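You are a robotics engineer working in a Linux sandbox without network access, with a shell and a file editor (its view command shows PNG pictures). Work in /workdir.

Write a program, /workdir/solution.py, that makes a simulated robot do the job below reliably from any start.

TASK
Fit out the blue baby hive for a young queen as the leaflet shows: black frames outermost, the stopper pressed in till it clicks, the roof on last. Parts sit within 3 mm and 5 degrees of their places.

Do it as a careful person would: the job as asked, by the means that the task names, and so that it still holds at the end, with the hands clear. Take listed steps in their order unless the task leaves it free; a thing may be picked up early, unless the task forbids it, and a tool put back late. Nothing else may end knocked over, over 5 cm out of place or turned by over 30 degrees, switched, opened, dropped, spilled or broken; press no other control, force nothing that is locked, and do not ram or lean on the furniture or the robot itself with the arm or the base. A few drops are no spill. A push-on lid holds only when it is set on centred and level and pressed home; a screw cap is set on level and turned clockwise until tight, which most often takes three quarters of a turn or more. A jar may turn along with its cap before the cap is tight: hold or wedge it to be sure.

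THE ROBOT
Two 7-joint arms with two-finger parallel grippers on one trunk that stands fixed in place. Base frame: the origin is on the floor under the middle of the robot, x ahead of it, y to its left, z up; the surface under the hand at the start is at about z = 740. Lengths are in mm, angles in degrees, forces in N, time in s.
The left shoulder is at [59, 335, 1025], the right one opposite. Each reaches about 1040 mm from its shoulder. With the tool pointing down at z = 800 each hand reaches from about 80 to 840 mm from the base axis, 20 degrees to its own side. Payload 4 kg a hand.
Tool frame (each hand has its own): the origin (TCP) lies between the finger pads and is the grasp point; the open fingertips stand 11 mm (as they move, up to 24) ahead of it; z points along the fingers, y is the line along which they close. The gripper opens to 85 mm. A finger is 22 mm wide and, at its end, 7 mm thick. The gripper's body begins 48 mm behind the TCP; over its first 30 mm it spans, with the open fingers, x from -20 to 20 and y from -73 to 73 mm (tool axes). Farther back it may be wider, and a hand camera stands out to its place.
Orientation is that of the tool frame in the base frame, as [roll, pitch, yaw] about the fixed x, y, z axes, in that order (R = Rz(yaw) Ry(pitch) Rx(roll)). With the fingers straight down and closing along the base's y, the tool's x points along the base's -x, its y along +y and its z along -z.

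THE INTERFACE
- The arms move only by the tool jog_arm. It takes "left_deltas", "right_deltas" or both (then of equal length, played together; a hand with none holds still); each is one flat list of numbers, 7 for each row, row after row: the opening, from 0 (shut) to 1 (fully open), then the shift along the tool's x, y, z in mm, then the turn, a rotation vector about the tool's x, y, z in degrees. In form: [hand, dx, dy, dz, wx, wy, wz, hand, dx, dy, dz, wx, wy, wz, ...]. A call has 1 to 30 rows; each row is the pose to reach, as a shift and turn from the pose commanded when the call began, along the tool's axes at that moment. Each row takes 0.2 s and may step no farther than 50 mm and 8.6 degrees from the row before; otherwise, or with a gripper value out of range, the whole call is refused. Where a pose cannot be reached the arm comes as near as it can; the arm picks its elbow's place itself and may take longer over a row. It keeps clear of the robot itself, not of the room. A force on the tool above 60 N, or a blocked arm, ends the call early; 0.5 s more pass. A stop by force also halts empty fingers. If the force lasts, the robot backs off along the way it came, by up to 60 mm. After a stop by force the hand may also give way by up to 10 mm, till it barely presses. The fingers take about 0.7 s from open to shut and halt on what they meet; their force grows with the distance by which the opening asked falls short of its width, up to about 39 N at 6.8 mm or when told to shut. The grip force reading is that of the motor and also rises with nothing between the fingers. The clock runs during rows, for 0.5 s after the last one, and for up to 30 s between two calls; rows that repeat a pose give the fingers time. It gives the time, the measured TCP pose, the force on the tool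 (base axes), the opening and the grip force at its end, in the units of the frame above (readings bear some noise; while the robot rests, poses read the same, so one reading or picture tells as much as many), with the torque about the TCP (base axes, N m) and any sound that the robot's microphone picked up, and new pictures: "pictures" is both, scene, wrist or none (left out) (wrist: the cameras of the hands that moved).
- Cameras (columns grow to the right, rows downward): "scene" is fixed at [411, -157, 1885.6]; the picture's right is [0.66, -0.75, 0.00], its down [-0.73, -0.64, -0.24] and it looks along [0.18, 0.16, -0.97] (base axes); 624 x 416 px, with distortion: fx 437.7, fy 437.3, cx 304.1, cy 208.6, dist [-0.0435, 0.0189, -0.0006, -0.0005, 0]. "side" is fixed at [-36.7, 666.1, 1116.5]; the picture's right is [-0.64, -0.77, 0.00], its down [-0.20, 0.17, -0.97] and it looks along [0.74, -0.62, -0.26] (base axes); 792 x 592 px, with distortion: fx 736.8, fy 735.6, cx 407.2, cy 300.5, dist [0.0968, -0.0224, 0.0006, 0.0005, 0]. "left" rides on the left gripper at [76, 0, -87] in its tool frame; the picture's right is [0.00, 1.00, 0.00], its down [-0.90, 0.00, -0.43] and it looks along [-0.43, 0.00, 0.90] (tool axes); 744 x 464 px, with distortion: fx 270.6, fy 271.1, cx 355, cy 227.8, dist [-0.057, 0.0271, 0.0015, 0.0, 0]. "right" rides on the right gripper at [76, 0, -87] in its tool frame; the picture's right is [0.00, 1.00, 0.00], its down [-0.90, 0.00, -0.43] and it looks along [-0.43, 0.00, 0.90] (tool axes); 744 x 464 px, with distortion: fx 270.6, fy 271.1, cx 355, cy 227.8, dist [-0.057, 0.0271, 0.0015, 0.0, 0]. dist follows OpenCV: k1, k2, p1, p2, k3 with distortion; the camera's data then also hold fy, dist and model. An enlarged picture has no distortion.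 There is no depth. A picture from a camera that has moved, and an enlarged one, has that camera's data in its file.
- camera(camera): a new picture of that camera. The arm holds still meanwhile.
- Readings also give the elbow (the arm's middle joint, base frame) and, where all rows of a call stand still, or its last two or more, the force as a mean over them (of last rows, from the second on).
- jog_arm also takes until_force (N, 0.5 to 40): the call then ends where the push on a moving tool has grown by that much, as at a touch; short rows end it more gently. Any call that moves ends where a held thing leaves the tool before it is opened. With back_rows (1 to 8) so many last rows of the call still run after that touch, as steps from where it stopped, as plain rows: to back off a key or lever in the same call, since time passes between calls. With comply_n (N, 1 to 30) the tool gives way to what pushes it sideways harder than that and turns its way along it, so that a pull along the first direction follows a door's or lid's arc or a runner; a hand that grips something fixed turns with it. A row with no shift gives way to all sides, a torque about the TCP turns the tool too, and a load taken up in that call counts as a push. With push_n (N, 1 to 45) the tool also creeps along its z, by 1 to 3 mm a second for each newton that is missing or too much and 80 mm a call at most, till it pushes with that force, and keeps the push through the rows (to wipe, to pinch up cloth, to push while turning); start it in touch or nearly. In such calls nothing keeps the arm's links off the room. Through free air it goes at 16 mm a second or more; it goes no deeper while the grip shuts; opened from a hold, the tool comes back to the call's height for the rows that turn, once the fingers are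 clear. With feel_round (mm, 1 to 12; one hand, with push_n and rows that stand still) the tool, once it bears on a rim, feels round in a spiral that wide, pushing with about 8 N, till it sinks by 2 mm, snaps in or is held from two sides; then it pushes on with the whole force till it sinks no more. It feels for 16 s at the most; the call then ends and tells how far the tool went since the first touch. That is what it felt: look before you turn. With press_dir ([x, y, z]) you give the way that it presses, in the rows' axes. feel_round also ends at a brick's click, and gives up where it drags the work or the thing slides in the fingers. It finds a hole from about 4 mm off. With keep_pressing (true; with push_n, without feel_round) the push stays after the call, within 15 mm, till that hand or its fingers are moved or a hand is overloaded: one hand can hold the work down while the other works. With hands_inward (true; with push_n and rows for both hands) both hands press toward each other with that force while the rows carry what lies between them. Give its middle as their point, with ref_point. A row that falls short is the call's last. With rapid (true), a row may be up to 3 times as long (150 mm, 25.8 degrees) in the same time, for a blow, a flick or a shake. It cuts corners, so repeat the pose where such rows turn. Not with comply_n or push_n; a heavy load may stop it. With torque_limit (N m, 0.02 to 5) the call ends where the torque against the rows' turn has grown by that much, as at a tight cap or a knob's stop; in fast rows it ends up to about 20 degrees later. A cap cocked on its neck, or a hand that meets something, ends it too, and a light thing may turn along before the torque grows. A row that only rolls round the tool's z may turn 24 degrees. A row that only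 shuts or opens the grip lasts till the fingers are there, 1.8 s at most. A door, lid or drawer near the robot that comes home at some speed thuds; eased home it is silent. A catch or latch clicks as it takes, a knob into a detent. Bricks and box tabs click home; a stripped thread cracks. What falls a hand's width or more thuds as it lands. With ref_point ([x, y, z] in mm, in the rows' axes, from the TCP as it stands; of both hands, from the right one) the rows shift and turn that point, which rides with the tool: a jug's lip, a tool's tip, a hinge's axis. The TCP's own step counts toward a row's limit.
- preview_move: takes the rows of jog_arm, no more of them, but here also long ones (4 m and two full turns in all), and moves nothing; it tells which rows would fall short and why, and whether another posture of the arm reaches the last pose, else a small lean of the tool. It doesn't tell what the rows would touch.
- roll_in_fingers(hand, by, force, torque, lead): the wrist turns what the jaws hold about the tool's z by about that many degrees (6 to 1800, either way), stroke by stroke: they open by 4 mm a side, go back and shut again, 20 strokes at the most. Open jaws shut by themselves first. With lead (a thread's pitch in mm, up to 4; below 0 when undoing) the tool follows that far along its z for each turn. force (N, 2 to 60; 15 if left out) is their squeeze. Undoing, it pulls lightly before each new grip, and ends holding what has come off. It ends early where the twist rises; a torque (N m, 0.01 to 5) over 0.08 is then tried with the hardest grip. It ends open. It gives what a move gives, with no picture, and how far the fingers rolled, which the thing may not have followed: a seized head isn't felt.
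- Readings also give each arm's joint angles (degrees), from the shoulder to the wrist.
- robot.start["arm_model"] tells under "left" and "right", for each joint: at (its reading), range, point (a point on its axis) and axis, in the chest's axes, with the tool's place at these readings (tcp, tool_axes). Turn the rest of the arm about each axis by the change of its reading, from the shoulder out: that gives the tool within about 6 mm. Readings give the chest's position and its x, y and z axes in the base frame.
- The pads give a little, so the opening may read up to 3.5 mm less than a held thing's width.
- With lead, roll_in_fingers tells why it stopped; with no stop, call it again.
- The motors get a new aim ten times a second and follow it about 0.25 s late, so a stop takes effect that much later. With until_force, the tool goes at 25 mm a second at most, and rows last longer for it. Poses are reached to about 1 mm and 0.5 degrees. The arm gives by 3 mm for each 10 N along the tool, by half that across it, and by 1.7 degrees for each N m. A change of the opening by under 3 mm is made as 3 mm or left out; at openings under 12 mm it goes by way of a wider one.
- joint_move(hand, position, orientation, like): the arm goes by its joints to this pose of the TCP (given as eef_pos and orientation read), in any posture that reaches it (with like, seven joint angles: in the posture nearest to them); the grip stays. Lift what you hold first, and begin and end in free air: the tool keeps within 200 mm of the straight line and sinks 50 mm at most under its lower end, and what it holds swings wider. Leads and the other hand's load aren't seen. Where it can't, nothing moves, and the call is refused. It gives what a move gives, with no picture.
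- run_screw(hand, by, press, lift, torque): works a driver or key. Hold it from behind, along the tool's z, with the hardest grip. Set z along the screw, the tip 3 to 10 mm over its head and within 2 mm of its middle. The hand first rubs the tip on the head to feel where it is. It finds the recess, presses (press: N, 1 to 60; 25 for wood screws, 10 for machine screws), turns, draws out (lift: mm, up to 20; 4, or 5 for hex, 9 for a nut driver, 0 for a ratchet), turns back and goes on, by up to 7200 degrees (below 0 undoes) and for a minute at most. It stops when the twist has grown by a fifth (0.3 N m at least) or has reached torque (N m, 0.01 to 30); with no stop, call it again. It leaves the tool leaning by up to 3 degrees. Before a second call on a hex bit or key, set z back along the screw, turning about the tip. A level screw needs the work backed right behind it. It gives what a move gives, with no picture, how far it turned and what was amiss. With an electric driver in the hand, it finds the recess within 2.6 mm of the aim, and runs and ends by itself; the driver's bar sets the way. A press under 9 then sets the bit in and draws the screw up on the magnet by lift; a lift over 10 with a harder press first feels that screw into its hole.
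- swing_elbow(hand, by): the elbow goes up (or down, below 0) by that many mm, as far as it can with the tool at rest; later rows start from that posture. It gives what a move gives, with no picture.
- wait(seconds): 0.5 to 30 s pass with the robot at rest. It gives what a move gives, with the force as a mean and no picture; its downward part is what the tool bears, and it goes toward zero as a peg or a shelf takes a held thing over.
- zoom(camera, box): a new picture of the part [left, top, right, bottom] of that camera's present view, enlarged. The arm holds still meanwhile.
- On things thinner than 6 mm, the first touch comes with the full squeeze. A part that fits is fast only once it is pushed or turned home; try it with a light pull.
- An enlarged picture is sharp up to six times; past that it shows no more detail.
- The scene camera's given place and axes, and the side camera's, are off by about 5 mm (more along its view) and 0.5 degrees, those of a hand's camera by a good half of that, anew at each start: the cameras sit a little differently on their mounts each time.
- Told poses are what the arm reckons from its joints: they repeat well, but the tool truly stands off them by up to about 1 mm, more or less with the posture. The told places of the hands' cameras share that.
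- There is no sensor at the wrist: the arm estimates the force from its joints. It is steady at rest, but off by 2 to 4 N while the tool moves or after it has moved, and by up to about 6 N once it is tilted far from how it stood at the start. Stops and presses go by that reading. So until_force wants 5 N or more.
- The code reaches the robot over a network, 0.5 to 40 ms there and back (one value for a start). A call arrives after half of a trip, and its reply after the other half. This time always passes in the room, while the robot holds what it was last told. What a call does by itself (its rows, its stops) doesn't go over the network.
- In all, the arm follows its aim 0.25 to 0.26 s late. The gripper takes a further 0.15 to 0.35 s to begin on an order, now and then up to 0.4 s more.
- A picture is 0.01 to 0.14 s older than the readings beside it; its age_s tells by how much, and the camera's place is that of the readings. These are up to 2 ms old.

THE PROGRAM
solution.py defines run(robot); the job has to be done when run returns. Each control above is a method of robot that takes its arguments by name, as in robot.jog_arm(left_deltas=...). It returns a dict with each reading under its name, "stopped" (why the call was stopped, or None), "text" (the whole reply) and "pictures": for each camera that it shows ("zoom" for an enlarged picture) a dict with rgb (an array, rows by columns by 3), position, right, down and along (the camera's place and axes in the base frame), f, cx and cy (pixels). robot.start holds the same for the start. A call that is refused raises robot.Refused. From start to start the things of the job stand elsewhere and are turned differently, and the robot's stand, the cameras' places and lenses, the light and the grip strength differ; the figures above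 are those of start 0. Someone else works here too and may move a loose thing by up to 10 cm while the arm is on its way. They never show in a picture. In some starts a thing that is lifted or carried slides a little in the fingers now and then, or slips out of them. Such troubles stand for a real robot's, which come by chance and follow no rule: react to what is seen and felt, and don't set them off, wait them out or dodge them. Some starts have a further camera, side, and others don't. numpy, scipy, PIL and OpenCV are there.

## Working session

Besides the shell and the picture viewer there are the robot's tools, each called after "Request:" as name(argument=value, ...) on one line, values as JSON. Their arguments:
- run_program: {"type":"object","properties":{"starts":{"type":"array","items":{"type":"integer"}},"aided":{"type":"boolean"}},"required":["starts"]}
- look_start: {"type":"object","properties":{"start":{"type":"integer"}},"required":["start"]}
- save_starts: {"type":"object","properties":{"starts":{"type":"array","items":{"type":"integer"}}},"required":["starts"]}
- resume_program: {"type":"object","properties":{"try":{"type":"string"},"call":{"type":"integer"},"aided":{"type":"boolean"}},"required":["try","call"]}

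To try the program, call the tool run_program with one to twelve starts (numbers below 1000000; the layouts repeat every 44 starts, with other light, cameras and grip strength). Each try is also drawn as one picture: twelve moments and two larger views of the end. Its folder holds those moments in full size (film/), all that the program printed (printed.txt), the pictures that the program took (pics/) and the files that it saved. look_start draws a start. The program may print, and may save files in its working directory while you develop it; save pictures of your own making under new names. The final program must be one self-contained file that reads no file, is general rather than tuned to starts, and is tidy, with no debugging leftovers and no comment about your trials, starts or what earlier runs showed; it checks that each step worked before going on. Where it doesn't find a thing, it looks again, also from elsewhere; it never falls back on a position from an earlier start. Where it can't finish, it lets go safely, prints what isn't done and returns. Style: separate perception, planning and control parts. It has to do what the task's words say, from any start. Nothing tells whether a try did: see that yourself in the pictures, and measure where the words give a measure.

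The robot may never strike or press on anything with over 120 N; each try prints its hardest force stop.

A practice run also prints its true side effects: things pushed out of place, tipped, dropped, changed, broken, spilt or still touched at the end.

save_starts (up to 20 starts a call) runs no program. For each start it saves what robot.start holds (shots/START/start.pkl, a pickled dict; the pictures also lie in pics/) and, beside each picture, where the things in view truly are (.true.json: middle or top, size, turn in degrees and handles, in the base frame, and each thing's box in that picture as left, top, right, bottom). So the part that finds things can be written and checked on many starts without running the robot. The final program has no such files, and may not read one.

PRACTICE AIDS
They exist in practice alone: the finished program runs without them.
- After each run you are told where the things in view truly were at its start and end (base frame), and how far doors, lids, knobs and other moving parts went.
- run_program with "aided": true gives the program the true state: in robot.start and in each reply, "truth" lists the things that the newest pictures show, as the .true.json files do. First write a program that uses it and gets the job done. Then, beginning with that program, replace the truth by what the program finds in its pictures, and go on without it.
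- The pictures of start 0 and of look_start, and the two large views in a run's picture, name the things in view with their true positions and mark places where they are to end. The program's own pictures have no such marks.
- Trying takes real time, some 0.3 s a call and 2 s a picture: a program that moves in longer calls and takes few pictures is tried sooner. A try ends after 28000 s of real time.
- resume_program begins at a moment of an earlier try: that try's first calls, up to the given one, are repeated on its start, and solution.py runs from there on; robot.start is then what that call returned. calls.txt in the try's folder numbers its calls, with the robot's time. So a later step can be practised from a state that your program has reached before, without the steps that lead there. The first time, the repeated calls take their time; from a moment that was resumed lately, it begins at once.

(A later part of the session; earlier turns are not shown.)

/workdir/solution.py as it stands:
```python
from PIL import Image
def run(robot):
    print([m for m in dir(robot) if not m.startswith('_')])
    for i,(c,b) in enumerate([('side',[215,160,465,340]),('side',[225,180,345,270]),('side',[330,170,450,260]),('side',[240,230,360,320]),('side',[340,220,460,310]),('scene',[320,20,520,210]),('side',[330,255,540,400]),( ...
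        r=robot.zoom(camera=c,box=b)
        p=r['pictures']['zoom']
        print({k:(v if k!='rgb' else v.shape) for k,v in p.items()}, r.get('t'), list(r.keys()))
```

View /workdir/runs/002_start0/pics/001_zoom.png

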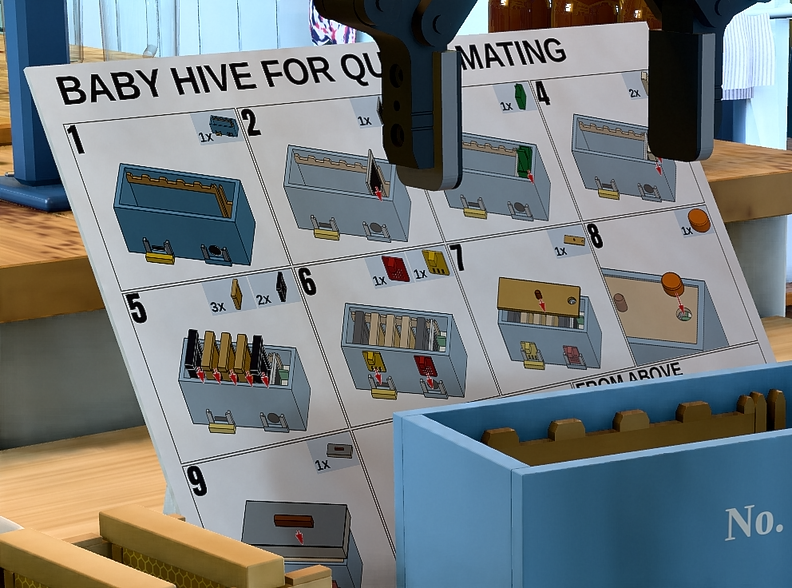

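View /workdir/runs/002_start0/pics/007_zoom.png

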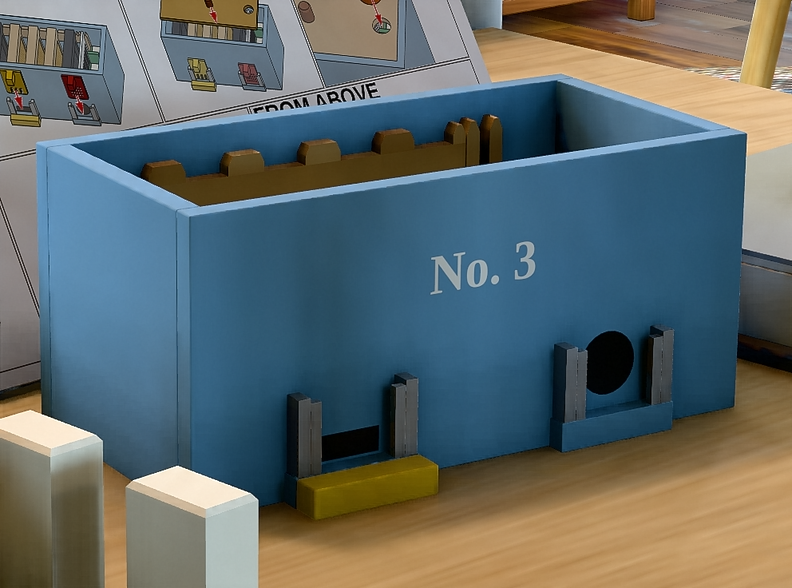

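View /workdir/runs/002_start0/pics/008_zoom.png

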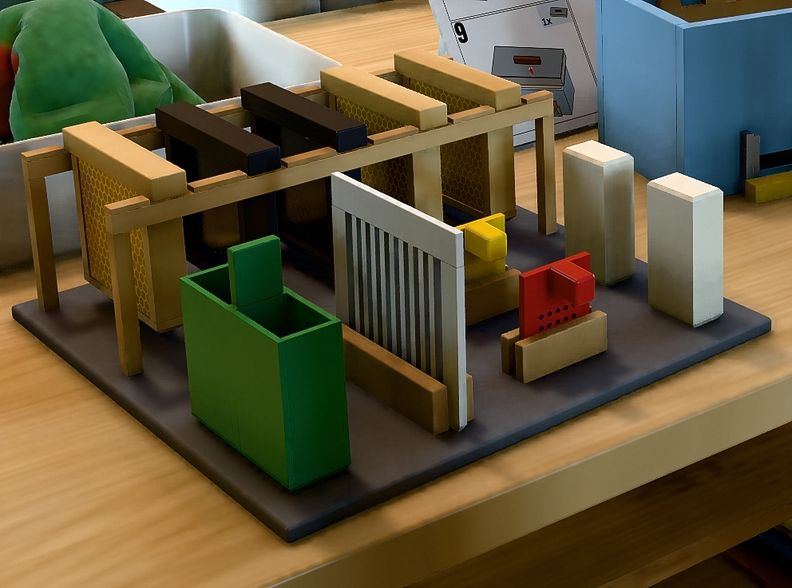

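View /workdir/runs/002_start0/pics/009_zoom.png

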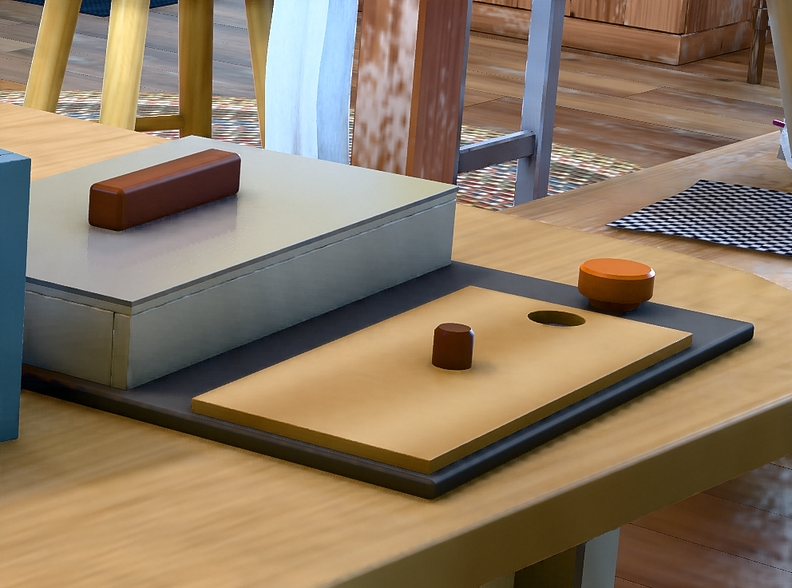

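View /workdir/runs/002_start0/film.png

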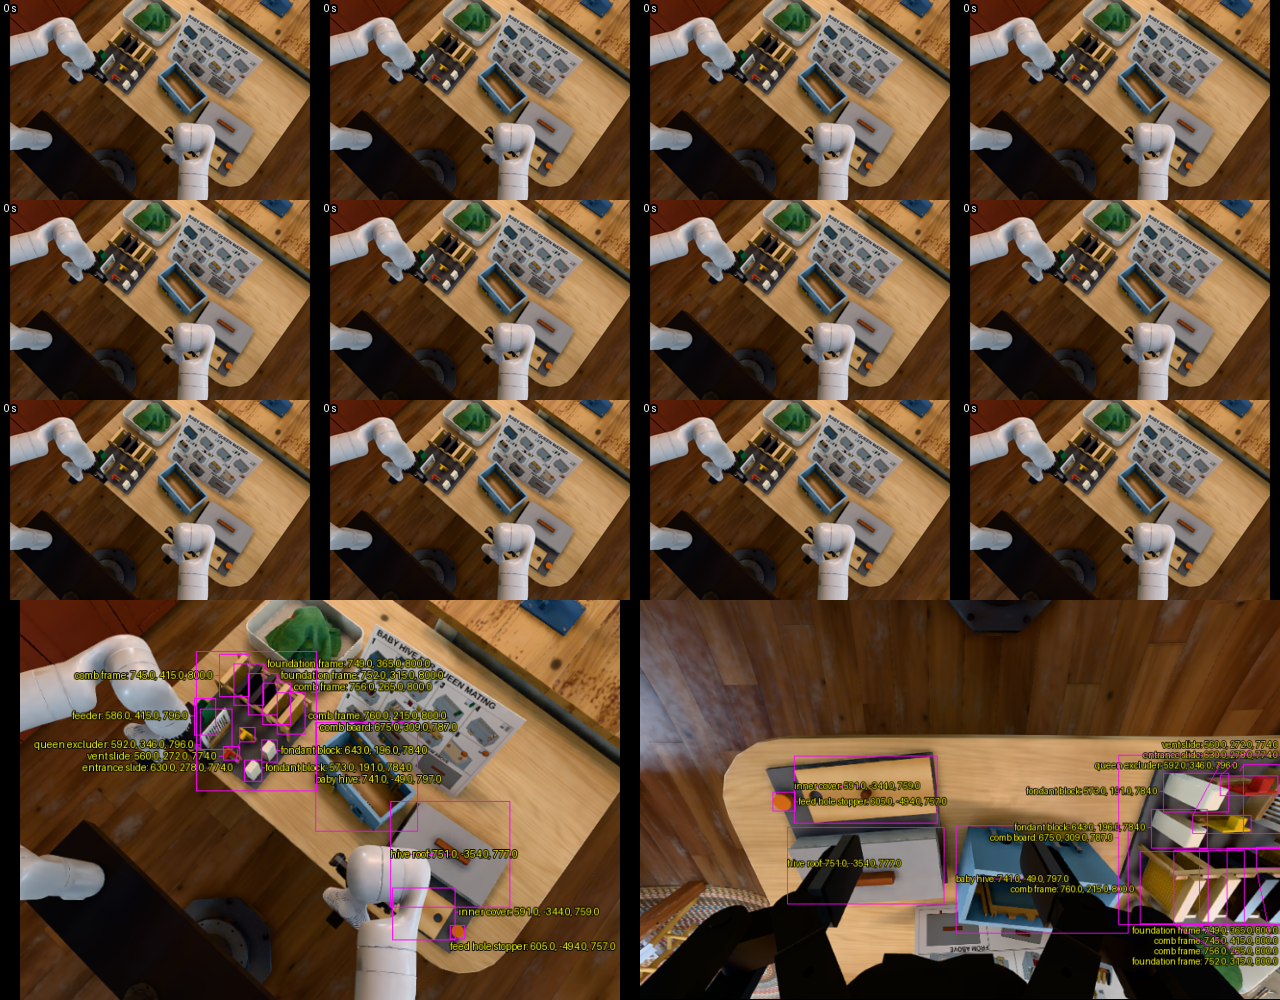

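```bash
cd /workdir; mkdir -p dev; cat > dev/base.py <<'E'
import numpy as np, pickle
from scipy.spatial.transform import Rotation as Rot
def T_(R=None,p=(0,0,0)):
    T=np.eye(4)
    if R is not None: T[:3,:3]=R
    T[:3,3]=p
    return T
def Rz(a): return Rot.from_euler('z',a,degrees=True).as_matrix()
def Ry(a): return Rot.from_euler('y',a,degrees=True).as_matrix()
def Rx(a): return Rot.from_euler('x',a,degrees=True).as_matrix()
DOWN=np.diag([-1.,1,-1])
CAMP=np.array([76.,0,-87]); CAMA=np.array([-0.431,0,0.9023])
class Bot:
    def __init__(s,robot):
        s.r=robot; s.last=dict(robot.start); s.grip={'left':1.,'right':1.}; s.log=[]; s.n=0
    def pose(s,h):
        return T_(Rot.from_euler('xyz',s.last[h+'_orientation'],degrees=True).as_matrix(),s.last[h+'_eef_pos'])
    def upd(s,r):
        s.n+=1
        s.last.update(r); return r
    def move(s,h,T,grip=None,step=40,**kw):
        if grip is not None: s.grip[h]=grip
        D=np.linalg.inv(s.pose(h))@T
        w=Rot.from_matrix(D[:3,:3]).as_rotvec(degrees=True); d=D[:3,3]
        n=int(max(1,np.ceil(np.linalg.norm(d)/step),np.ceil(np.linalg.norm(w)/8)))
        n=min(n,28)
        rows=[]
        for i in list(range(1,n+1))+[n]:
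            rows+=[s.grip[h],*(d*i/n),*(w*i/n)]
        r=s.upd(s.r.jog_arm(**{h+'_deltas':[float(x) for x in rows]},**kw))
        E=np.linalg.inv(T)@s.pose(h)
        print(s.n,h,'err',E[:3,3].round(2),Rot.from_matrix(E[:3,:3]).as_rotvec(degrees=True).round(2),r['stopped'],r[h+'_ft_force'],r[h+'_joint angles'])
        return r
    def look(s,h,target,dist,yaw,elev,roll=0):
        "camera looks at target; elev: angle of the view from straight down"
        R=Rz(yaw)@Ry(-(elev-25.53))@Rx(roll)@DOWN
        p=np.array(target)-R@CAMA*dist-R@CAMP
        print('tcp',p.round())
        return s.move(h,T_(R,p))
    def pic(s,h,box=None):
        r=s.r.camera(camera=h) if box is None else s.r.zoom(camera=h,box=box)
        s.n+=1
        p=r['pictures'][h if box is None else 'zoom']
        p=dict(p); p['n']=s.n; p['hand']=h
        if h in s.grip: p['tool']=s.pose(h)
        s.log.append(p); return p
    def save(s): pickle.dump(s.log,open('log.pkl','wb'))
E
cat dev/base.py > solution.py; cat >> solution.py <<'E'
def zb(k,cx=355,cy=228): return [int(cx-372/k),int(cy-232/k),int(cx+372/k),int(cy+232/k)]
def run(robot):
    b=Bot(robot)
    r=robot.camera(camera='left'); print(r.keys(), r['text']); b.n+=1
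    h='left'
    b.move('right',T_(DOWN,[500,-350,1050]))
    H=np.array([752,-51,0.])
    # leaflet
    b.look(h,[950,0,870],330,-5,65); b.pic(h); b.pic(h,zb(2,355,160))
    for cx in (280,430):
        for cy in (110,200): b.pic(h,zb(4,cx,cy))
    # hive from above
    b.look(h,H+[120,0,855],270,-9,25.53); b.pic(h); b.pic(h,zb(1.7,355,135))
    b.look(h,H+[60,0,855],270,-9,25.53); b.pic(h); b.pic(h,zb(1.7,355,135))
    b.look(h,H+[0,0,855],290,-9,40); b.pic(h); b.pic(h,zb(1.7,355,200))
    b.look(h,H+[0,0,800],290,-9,55); b.pic(h); b.pic(h,zb(1.7,355,200))
    b.look(h,H+[0,-60,855],280,-60,25.53); b.pic(h); b.pic(h,zb(1.7,355,160))
    b.look(h,H+[0,-100,855],280,-99,25.53); b.pic(h); b.pic(h,zb(1.7,355,160))
    b.look(h,H+[0,60,855],280,30,25.53); b.pic(h); b.pic(h,zb(1.7,355,160))
    b.save()
E
```

```text
(no output)
```

Request:
run_program(starts=[0])

```text
start 0: the program crashed; ended at 7 s after 12 calls; force stops 0; side effects: none; picture: runs/003_start0/film.png
truly, at the start (base frame, mm): baby hive middle [741.0, -49.0, 797.0], turned -99.0 degrees; queen excluder middle [592.0, 346.0, 796.0], turned -86.0 degrees; feeder middle [586.0, 415.0, 796.0], turned -86.0 degrees; fondant block middle [643.0, 196.0, 784.0], turned -86.0 degrees; entrance slide middle [630.0, 278.0, 774.0], turned -86.0 degrees; fondant block middle [573.0, 191.0, 784.0], turned -86.0 degrees; vent slide middle [560.0, 272.0, 774.0], turned -86.0 degrees; foundation frame middle [749.0, 365.0, 800.0], turned -86.0 degrees; comb frame middle [745.0, 415.0, 800.0], turned -86.0 degrees; comb frame middle [756.0, 265.0, 800.0], turned -86.0 degrees; comb frame middle [760.0, 215.0, 800.0], turned -86.0 degrees; foundation frame middle [752.0, 315.0, 800.0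], turned -86.0 degrees; inner cover middle [591.0, -344.0, 759.0], turned -85.0 degrees; hive roof middle [751.0, -354.0, 777.0], turned -85.0 degrees; feed hole stopper middle [605.0, -494.0, 757.0], turned -85.0 degrees; comb board middle [675.0, 309.0, 787.0], turned -86.0 degrees
truly, at the end (base frame, mm): baby hive middle [741.0, -49.0, 797.0], turned -99.0 degrees; queen excluder middle [592.0, 346.0, 796.0], turned -86.0 degrees; feeder middle [586.0, 415.0, 796.0], turned -86.0 degrees; fondant block middle [643.0, 196.0, 784.0], turned -86.0 degrees; entrance slide middle [630.0, 278.0, 774.0], turned -86.0 degrees; fondant block middle [573.0, 191.0, 784.0], turned -86.0 degrees; vent slide middle [560.0, 272.0, 774.0], turned -86.0 degrees; foundation frame middle [749.0, 365.0, 800.0], turned -86.0 degrees; comb frame middle [745.0, 415.0, 800.0], turned -86.0 degrees; comb frame middle [756.0, 265.0, 800.0], turned -86.0 degrees; comb frame middle [760.0, 215.0, 800.0], turned -86.0 degrees; foundation frame middle [752.0, 315.0, 800.0], turned -86.0 degrees; inner cover middle [591.0, -344.0, 759.0], turned -85.0 degrees; hive roof middle [751.0, -354.0, 777.0], turned -85.0 degrees; feed hole stopper middle [605.0, -494.0, 757.0], turned -85.0 degrees; hive leaflet middle [969.0, -61.0, 873.0], turned -86.0 degrees
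dict_keys(['stopped', 'text', 'taken', 'pictures']) taken
2 right err [-0.2 -0.4 -0.1] [-0.1 -0.   0.1] None [-0.5, 2.1, 1.0] [-37.0, 27.0, -54.1, 82.2, 21.8, 81.7, 162.7]
tcp [766.  16. 991.]
3 left err [ 0.15  0.43 -0.52] [ 0.17  0.07 -0.15] None [-0.2, -1.5, -1.0] [21.9, 45.1, -17.1, 64.1, 43.4, 42.1, 129.4]
tcp [ 832.  -45. 1012.]
10 left err [45.43 30.35 12.42] [ -0.78 -23.89  -2.33] None [0.3, 0.0, -0.7] [27.7, 69.0, -21.9, 2.2, 30.6, 86.7, 159.3]
Traceback (most recent call last):
  File "solution.py", line 60, in run
    b.look(h,H+[120,0,855],270,-9,25.53); b.pic(h); b.pic(h,zb(1.7,355,135))
                                                    ~~~~~^^^^^^^^^^^^^^^^^^^
  File "solution.py", line 41, in pic
    r=s.r.camera(camera=h) if box is None else s.r.zoom(camera=h,box=box)
                                               ~~~~~~~~^^^^^^^^^^^^^^^^^^
Refused: -1 is not a number from 0 to 464
```

View /workdir/m.png

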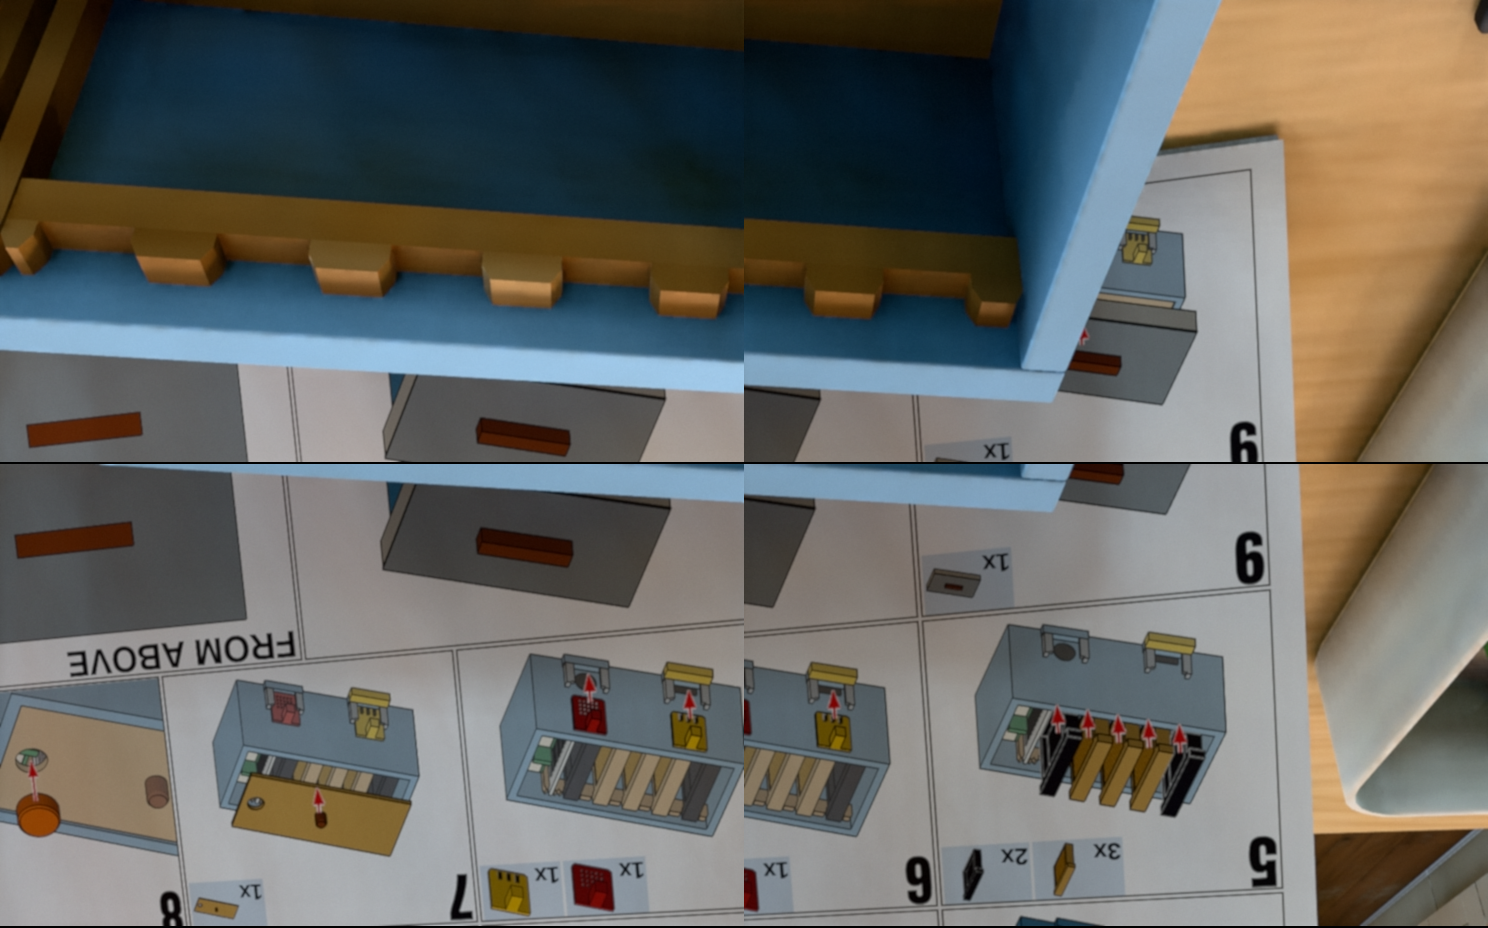

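```bash
cd /workdir; cat >> dev/base.py <<'E'
def toolR(yaw,tilt,roll=0):
    "camera on top; fingers lean forward by tilt"
    return Rz(yaw)@Ry(-tilt)@Rx(roll)@np.diag([1.,-1,-1])
def look2(s,h,target,dist,yaw,elev,joint=False):
    R=toolR(yaw,elev+25.53)
    p=np.array(target)-R@CAMA*dist-R@CAMP
    print('tcp',p.round())
    return s.move(h,T_(R,p))
Bot.look2=look2
def flip(s,h):
    T=s.pose(h); sg=1 if h=='left' else -1
    rows=[]
    for i in range(1,10): rows+=[1,0,0,0,0,0,-sg*20.*i]
    r=s.upd(s.r.jog_arm(**{h+'_deltas':rows})); print(r['text'])
Bot.flip=flip
def zb(k,cx=355,cy=228):
    w,h=372/k,232/k
    cx=min(max(cx,w),744-w); cy=min(max(cy,h),464-h)
    return [int(cx-w),int(cy-h),int(cx+w),int(cy+h)]
def zat(s,h,P,k):
    T=s.pose(h); q=np.linalg.inv(T)@np.r_[P,1]; q=q[:3]-CAMP
    z=q@CAMA; x=q[1]/z; y=q@np.array([-0.9023,0,-0.431])/z
    d=1-0.057*(x*x+y*y)+0.0271*(x*x+y*y)**2
    return s.pic(h,zb(k,355+270.6*x*d,228+271*y*d))
Bot.zat=zat
E
cat dev/base.py > solution.py; cat >> solution.py <<'E'
def run(robot):
    b=Bot(robot)
    b.flip('left'); b.flip('right')
    H=np.array([752,-51,0.]); ex=Rz(-99)[:,0]; ey=Rz(-99)[:,1]; ez=np.array([0,0,1.])
    def hp(x,y,z): return H+x*ex+y*ey+z*ez
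    def shot(h,tg,dist,yaw,el,aims):
        b.look2(h,tg,dist,yaw,el); b.pic(h)
        for P,k in aims: b.zat(h,P,k)
    b.move('left',T_(toolR(0,30),[550,350,1030]))
    h='right'
    shot(h,[960,-60,900],330,10,55,[([990,40,950],3),([990,-160,950],3),([965,40,870],3),([965,-160,870],3)])
    q=[(hp(0,0,850),2),(hp(-65,0,850),3.2),(hp(65,0,850),3.2)]
    shot(h,hp(0,0,850),230,-9,12,q)
    shot(h,hp(0,-30,800),270,-9,40,[(hp(0,-30,800),2),(hp(-60,-70,770),4),(hp(60,-70,770),4),(hp(-60,50,840),4),(hp(60,50,840),4)])
    shot(h,hp(0,-90,800),240,-9,15,[(hp(0,-30,800),2),(hp(-60,-70,770),4),(hp(60,-70,770),4)])
    shot(h,hp(0,0,830),300,45,25,[(hp(0,0,800),2),(hp(-60,-70,770),5),(hp(60,-70,770),5),(hp(60,50,840),4)])
    shot(h,hp(0,0,830),260,81,15,[(hp(0,0,800),1.6),(hp(60,0,840),3)])
    # roof board
    shot(h,[670,-380,760],330,5,10,[([670,-380,760],1.7),([600,-460,760],5)])
    shot(h,[670,-380,760],330,5,40,[([670,-380,760],1.7),([600,-460,760],5)])
    shot(h,[670,-380,760],330,70,35,[([670,-380,760],1.7),([600,-460,760],5)])
    shot(h,[605,-494,760],330,0,72,[([670,-380,760],1.7),([605,-494,757],6)])
    b.move('right',T_(toolR(0,30),[550,-350,1030]))
    h='left'
    shot(h,hp(0,0,830),330,-45,30,[(hp(0,0,800),2),(hp(-60,-70,770),5),(hp(60,-70,770),5),(hp(60,50,840),4)])
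    q=[([675,309,800],1.7),([752,315,820],2.5),([590,380,800],4),([600,275,780],5),([608,193,800],4)]
    shot(h,[675,309,800],290,4,5,q)
    shot(h,[675,309,800],330,4,40,q)
    shot(h,[675,309,800],330,-60,35,q)
    shot(h,[675,309,800],330,50,35,q)
    b.save()
E
```

```text
(no output)
```

Request:
run_program(starts=[0])

```text
start 0: the program ran to its end; ended at 52 s after 87 calls; force stops 0; side effects: none; picture: runs/004_start0/film.png
truly, at the start (base frame, mm): baby hive middle [741.0, -49.0, 797.0], turned -99.0 degrees; queen excluder middle [592.0, 346.0, 796.0], turned -86.0 degrees; feeder middle [586.0, 415.0, 796.0], turned -86.0 degrees; fondant block middle [643.0, 196.0, 784.0], turned -86.0 degrees; entrance slide middle [630.0, 278.0, 774.0], turned -86.0 degrees; fondant block middle [573.0, 191.0, 784.0], turned -86.0 degrees; vent slide middle [560.0, 272.0, 774.0], turned -86.0 degrees; foundation frame middle [749.0, 365.0, 800.0], turned -86.0 degrees; comb frame middle [745.0, 415.0, 800.0], turned -86.0 degrees; comb frame middle [756.0, 265.0, 800.0], turned -86.0 degrees; comb frame middle [760.0, 215.0, 800.0], turned -86.0 degrees; foundation frame middle [752.0, 315.0, 800.0], turned -86.0 degrees; inner cover middle [591.0, -344.0, 759.0], turned -85.0 degrees; hive roof middle [751.0, -354.0, 777.0], turned -85.0 degrees; feed hole stopper middle [605.0, -494.0, 757.0], turned -85.0 degrees; comb board middle [675.0, 309.0, 787.0], turned -86.0 degrees
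truly, at the end (base frame, mm): baby hive middle [741.0, -49.0, 797.0], turned -99.0 degrees; queen excluder middle [592.0, 346.0, 796.0], turned -86.0 degrees; feeder middle [586.0, 415.0, 796.0], turned -86.0 degrees; fondant block middle [643.0, 196.0, 784.0], turned -86.0 degrees; entrance slide middle [630.0, 278.0, 774.0], turned -86.0 degrees; fondant block middle [573.0, 191.0, 784.0], turned -86.0 degrees; vent slide middle [560.0, 272.0, 774.0], turned -86.0 degrees; foundation frame middle [749.0, 365.0, 800.0], turned -86.0 degrees; comb frame middle [745.0, 415.0, 800.0], turned -86.0 degrees; comb frame middle [756.0, 265.0, 800.0], turned -86.0 degrees; comb frame middle [760.0, 215.0, 800.0], turned -86.0 degrees; foundation frame middle [752.0, 315.0, 800.0], turned -86.0 degrees; inner cover middle [591.0, -344.0, 759.0], turned -85.0 degrees; hive roof middle [751.0, -354.0, 777.0], turned -85.0 degrees; feed hole stopper middle [605.0, -494.0, 757.0], turned -85.0 degrees; comb board middle [675.0, 309.0, 787.0], turned -86.0 degrees
of: [210.0, -180.0]
chest position: [0.1, -0.2, 1025.1]
chest axes: [[1.0, 0.0, 0.0], [0.0, 1.0, 0.0], [0.0, 0.0, 1.0]]
3 left err [-0.48  0.1   1.23] [ 0.05 -0.2  -0.26] None [-0.2, -0.3, -2.5] [61.6, 30.4, 95.4, 111.3, -56.6, 54.8, 54.9]
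tcp [ 766.  -94. 1000.]
4 right err [ 0.56 -1.15  0.32] [ 0.02 -0.13  0.27] None [0.3, 2.6, 3.0] [68.5, 85.0, 92.3, 108.6, -161.7, 51.0, 81.1]
tcp [698. -42. 960.]
10 right err [-0.13  1.03  0.12] [ 0.06  0.27 -0.08] None [1.5, 1.5, 2.0] [32.2, 40.2, -5.0, 77.0, -135.4, -42.8, 107.6]
tcp [598. -27. 902.]
15 right err [-0.3  -0.08 -0.86] [ 0.23 -0.13  0.13] None [0.0, 2.5, 4.7] [95.1, 71.5, 73.2, 111.3, -115.7, 3.6, 38.6]
tcp [601. -27. 916.]
22 right err [ 1.26 -0.21  0.42] [-0.23  0.17  0.15] None [0.5, 0.5, 2.3] [53.7, 36.5, 14.4, 96.9, -130.4, -31.0, 87.0]
tcp [ 676. -127.  988.]
27 right err [-1.13  0.14  0.22] [ 0.27 -0.33  0.19] None [0.1, 3.6, 3.6] [19.3, 30.9, 22.3, 101.1, -85.6, 41.6, 107.1]
tcp [ 741. -119.  966.]
33 right err [1.3  0.12 0.48] [-0.1  -0.03 -0.  ] None [1.5, 1.0, 1.0] [8.9, 55.1, 21.7, 48.5, -59.2, 80.5, 96.1]
tcp [ 602. -386.  970.]
37 right err [0.63 0.72 0.95] [ 0.02 -0.03 -0.16] None [0.9, 1.9, 3.4] [22.0, 21.5, 44.1, 113.4, -62.7, 30.0, 71.3]
tcp [ 506. -394.  908.]
41 right err [30.44  0.12 19.52] [-0.12 -9.53 -0.12] None [1.0, 3.5, 3.8] [5.0, 26.7, 34.2, 145.1, -137.4, 55.0, 157.2]
tcp [ 618. -522.  921.]
45 right err [-0.46  0.26  0.5 ] [0.11 0.37 0.05] None [-0.5, 3.7, 1.7] [-36.2, 62.3, 18.5, 57.8, -66.3, 102.0, 131.2]
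tcp [ 387. -494.  798.]
49 right err [4.46 2.4  7.17] [ 2.55 -0.79 -0.73] None [1.0, 2.6, 5.8] [-146.2, 126.4, -44.4, 130.7, -29.9, 9.5, 176.6]
53 right err [-245.05  144.7   115.44] [ 2.11 65.24 -2.04] None [-1.0, 3.3, 5.7] [-145.8, 126.3, -46.0, 132.6, -30.7, 5.9, 176.1]
tcp [ 656.   45. 1004.]
54 left err [ 0.35  1.06 -0.57] [ 0.08  0.07 -0.06] None [-1.6, -1.7, -2.1] [53.1, 39.3, 60.6, 106.7, -107.0, 57.3, 108.1]
tcp [629. 306. 975.]
60 left err [ 1.05 -0.99 -0.03] [-0.2   0.27  0.  ] None [-1.8, -0.6, -2.3] [53.6, 42.1, 82.0, 104.5, -67.0, 50.9, 47.6]
tcp [511. 298. 948.]
67 left err [19.96 -0.14 25.95] [ 0.12 -9.33  0.12] None [-2.2, -1.4, -3.1] [68.6, 48.9, 91.8, 145.0, -131.3, 53.7, 107.2]
tcp [600. 440. 961.]
74 left err [0.01 0.08 0.73] [-0.27  0.17  0.1 ] None [-2.1, -0.4, -3.0] [-18.2, 49.6, 39.0, 88.0, -79.6, 99.6, 139.1]
tcp [578. 193. 961.]
81 left err [-0.32  0.42  0.14] [0.15 0.07 0.2 ] None [0.6, 0.4, -2.5] [83.8, 61.8, 73.2, 98.2, -176.5, -41.8, 94.9]
```

```bash
cd /workdir; ls runs/004_start0; head -20 runs/004_start0/printed.txt; cat > dev/mont.py <<'E'
import sys,glob
from PIL import Image, ImageDraw
d=sys.argv[1]; cols=int(sys.argv[2]); ns=sys.argv[3:]
import os
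sc=float(os.environ.get('SC',1))
w,h=int(744*sc),int(464*sc)
W=Image.new('RGB',(w*cols,h*((len(ns)+cols-1)//cols)))
for i,n in enumerate(ns):
    f=glob.glob(f'{d}/pics/{int(n):03d}_*.png')[0] if n.isdigit() else n
    im=Image.open(f).convert('RGB'); 
    if sc!=1 or im.size[0]>744: im.thumbnail((w,h),Image.LANCZOS)
    ImageDraw.Draw(im).text((3,3),n[-20:],fill=(255,0,255))
    W.paste(im,(w*(i%cols),h*(i//cols)))
W.save('/workdir/m.png')
E
python3 dev/mont.py runs/004_start0 2 6 7 11 12 13 14
```

```text
calls.txt
film
film.png
log.pkl
pics
printed.txt
solution.py
t: 3.0
left_eef_pos: [484.9, 245.3, 1032.4]
left_orientation: [-179.8, -0.1, 0.1]
left_ft_force: [-0.6, 0.6, -1.6]
left_torque: [-0.08, -0.01, 0.09]
left_gripper_width: 85.3
left_gripper_force: 0.0
left_joint angles: [60.4, 41.1, 91.3, 89.1, -41.0, 91.3, 30.0]
left_elbow: [210.0, 91.1, 1338.1]
right_eef_pos: [501.0, -210.4, 1030.9]
right_orientation: [-180.0, 0.0, 179.9]
right_ft_force: [-0.6, 0.2, 0.0]
right_torque: [-0.05, -0.09, -0.03]
right_gripper_width: 85.3
right_gripper_force: 0.0
right_joint angles: [-17.1, 29.8, -52.7, 81.7, 23.7, 80.0, 144.0]
right_elbow: [253.2, -397.9, 1392.1]
left joints allow a turn about the tool's z of: [170.0, -220.0]
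chest position: [0.1, -0.2, 1025.1]
chest axes: [[1.0, 0.0, 0.0], [0.0, 1.0, 0.0], [0.0, 0.0, 1.0]]Traceback (most recent call last):
  File "/workdir/dev/mont.py", line 9, in <module>
    f=glob.glob(f'{d}/pics/{int(n):03d}_*.png')[0] if n.isdigit() else n
      ~~~~~~~~~~~~~~~~~~~~~~~~~~~~~~~~~~~~~~~~~^^^
IndexError: list index out of range
```

View /workdir/m.png

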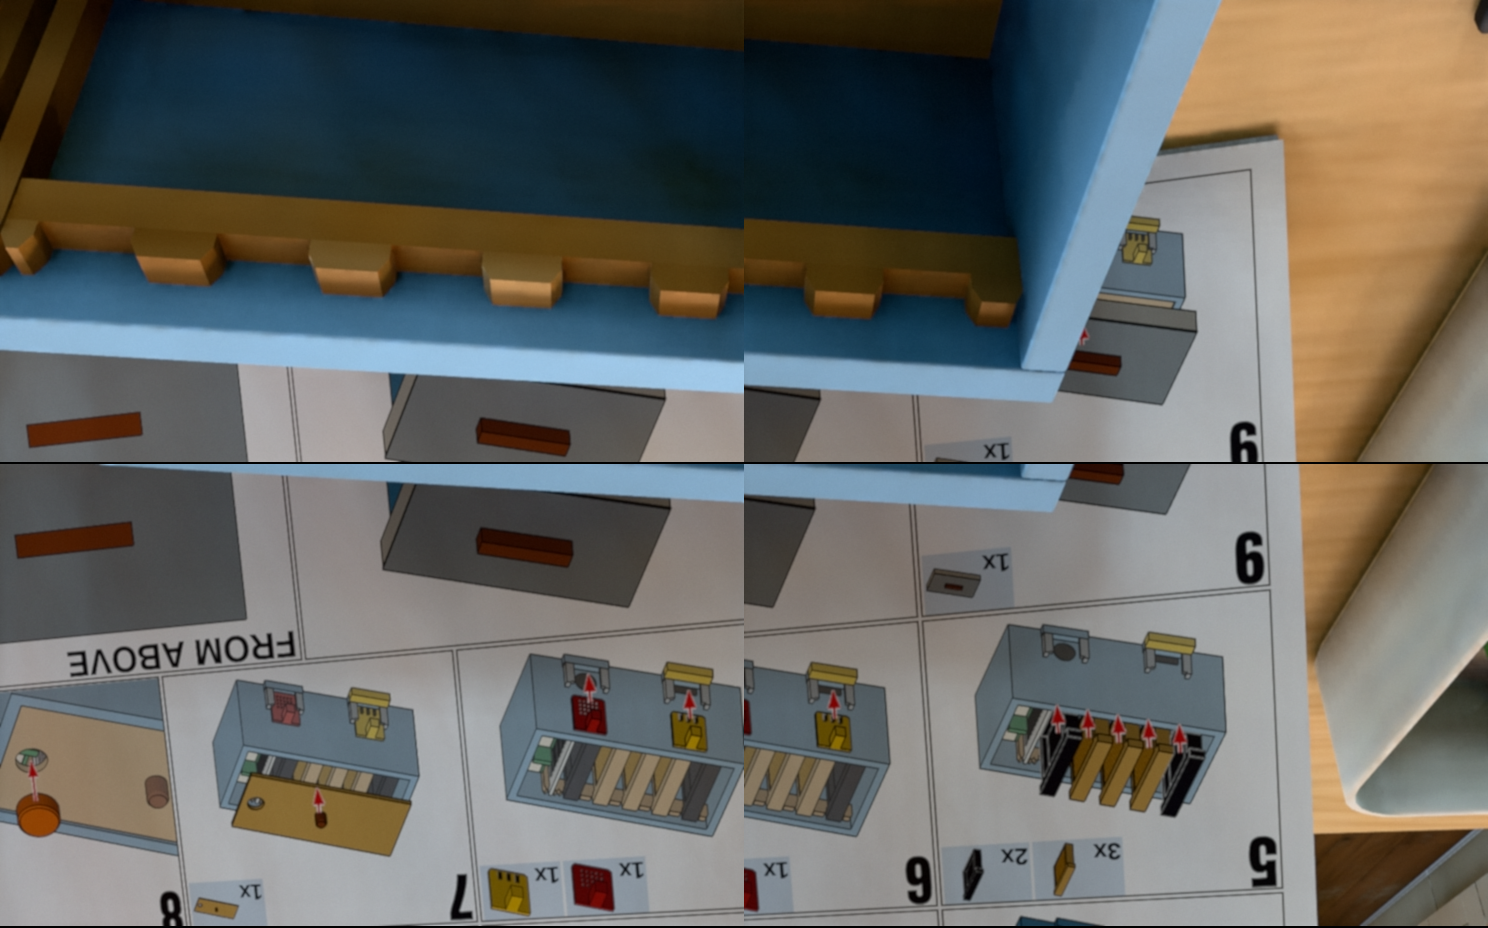

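```bash
cd /workdir; ls runs/004_start0/pics | grep png | tr '\n' ' '; cat > dev/lm.py <<'E'
import sys,pickle,os
from PIL import Image, ImageDraw
L={p['n']:p for p in pickle.load(open(sys.argv[1]+'/log.pkl','rb'))}
cols=int(sys.argv[2]); ns=[int(x) for x in sys.argv[3:]]
sc=float(os.environ.get('SC',1)); w,h=int(744*sc),int(464*sc)
W=Image.new('RGB',(w*cols,h*((len(ns)+cols-1)//cols)))
for i,n in enumerate(ns):
    im=Image.fromarray(L[n]['rgb']); im.thumbnail((w,h),Image.LANCZOS)
    ImageDraw.Draw(im).text((3,3),str(n),fill=(255,0,255))
    W.paste(im,(w*(i%cols),h*(i//cols)))
W.save('/workdir/m.png')
E
python3 dev/lm.py runs/004_start0 2 6 7 11 12 13 14
```

```text
000_left.png 000_right.png 000_scene.png 000_side.png 007_right.png 008_zoom.png 009_zoom.png 010_zoom.png 011_zoom.png 013_right.png 014_zoom.png 015_zoom.png 016_zoom.png 019_right.png 020_zoom.png 021_zoom.png 022_zoom.png 023_zoom.png 024_zoom.png 026_right.png 027_zoom.png 028_zoom.png 029_zoom.png 031_right.png 032_zoom.png 033_zoom.png 034_zoom.png 035_zoom.png 038_right.png 039_zoom.png 040_zoom.png 042_right.png 043_zoom.png 044_zoom.png 047_right.png 048_zoom.png 049_zoom.png 051_right.png 052_zoom.png 053_zoom.png 056_right.png 057_zoom.png 058_zoom.png 061_left.png 062_zoom.png 063_zoom.png 064_zoom.png 065_zoom.png 068_left.png 069_zoom.png 070_zoom.png 071_zoom.png 072_zoom.png 073_zoom.png 075_left.png 076_zoom.png 077_zoom.png 078_zoom.png 079_zoom.png 080_zoom.png 083_left.png 084_zoom.png 085_zoom.png 086_zoom.png 087_zoom.png 088_zoom.png 090_left.png 091_zoom.png 092_zoom.png 093_zoom.png 094_zoom.png 095_zoom.png 
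```

View /workdir/m.png

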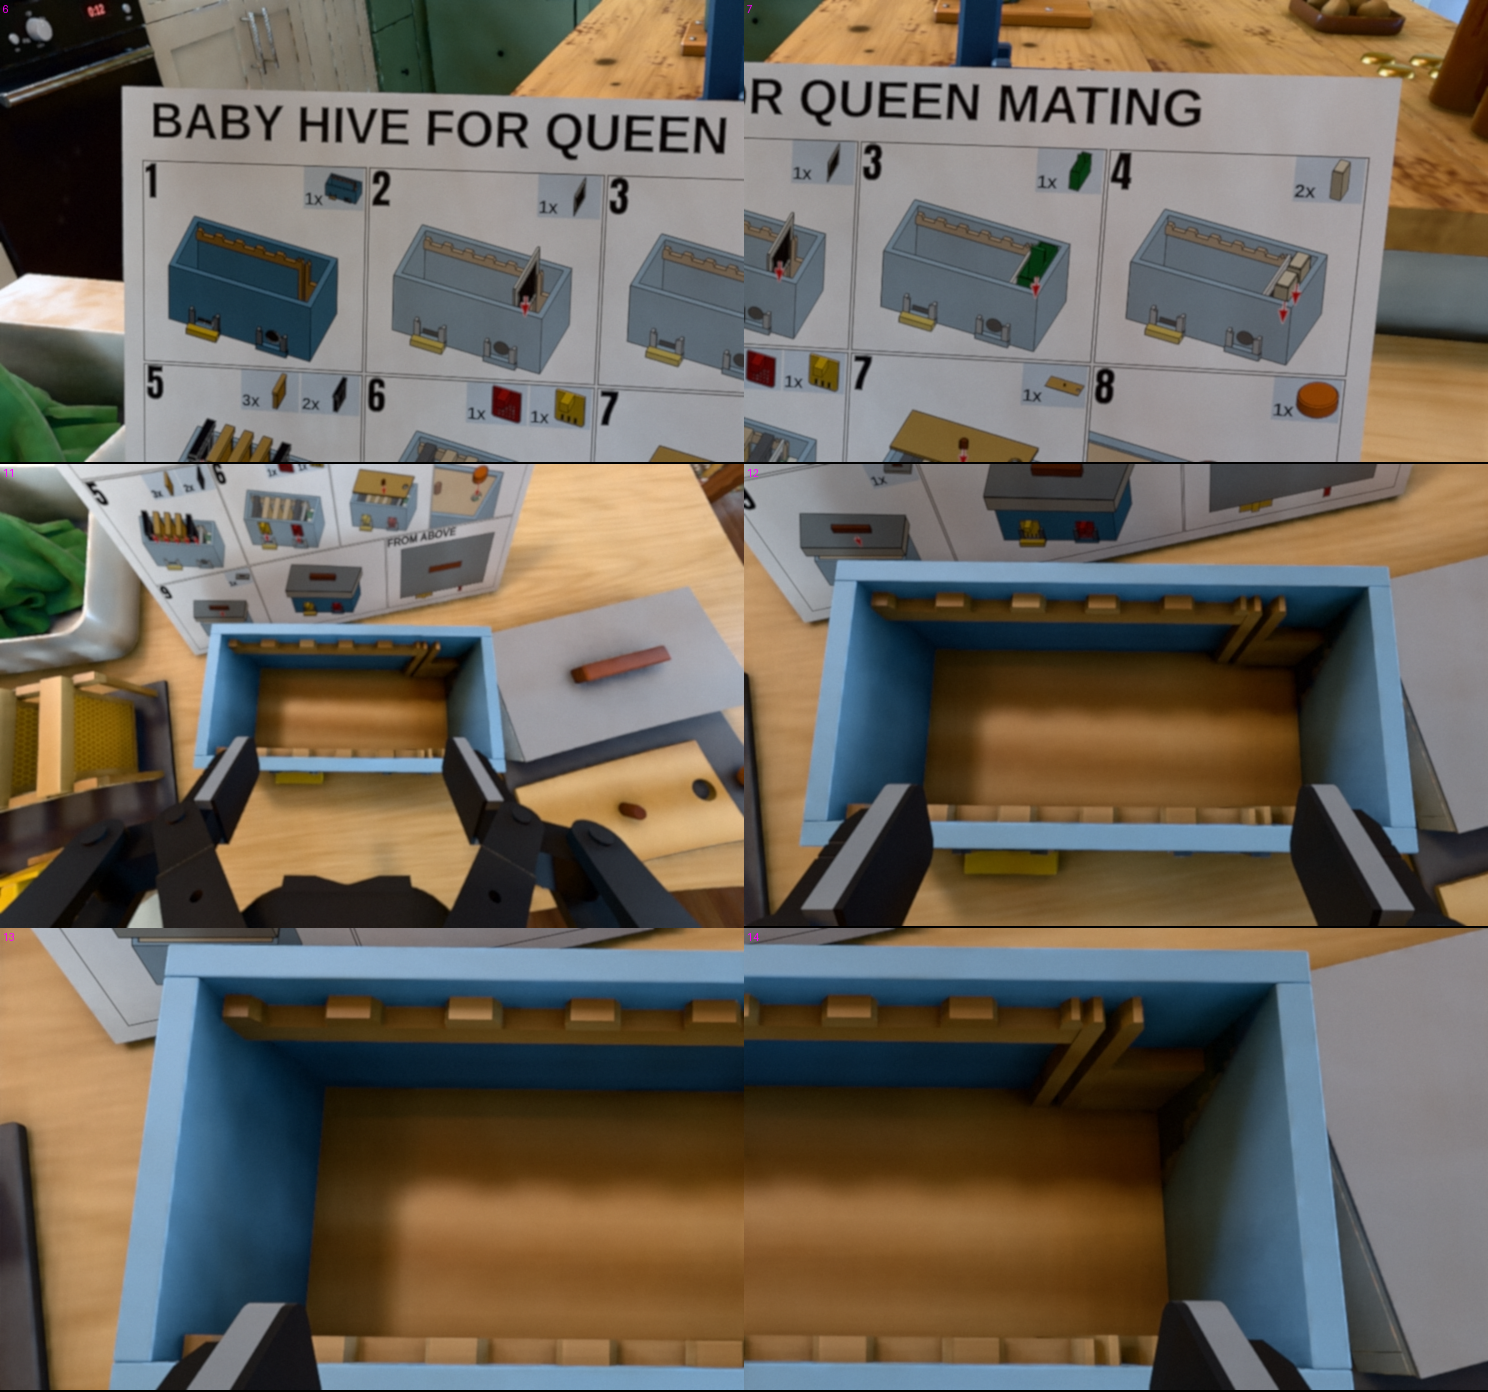

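```bash
cd /workdir; python3 dev/lm.py runs/004_start0 2 18 19 25 26 30 32 34 36
```

```text
(no output)
```

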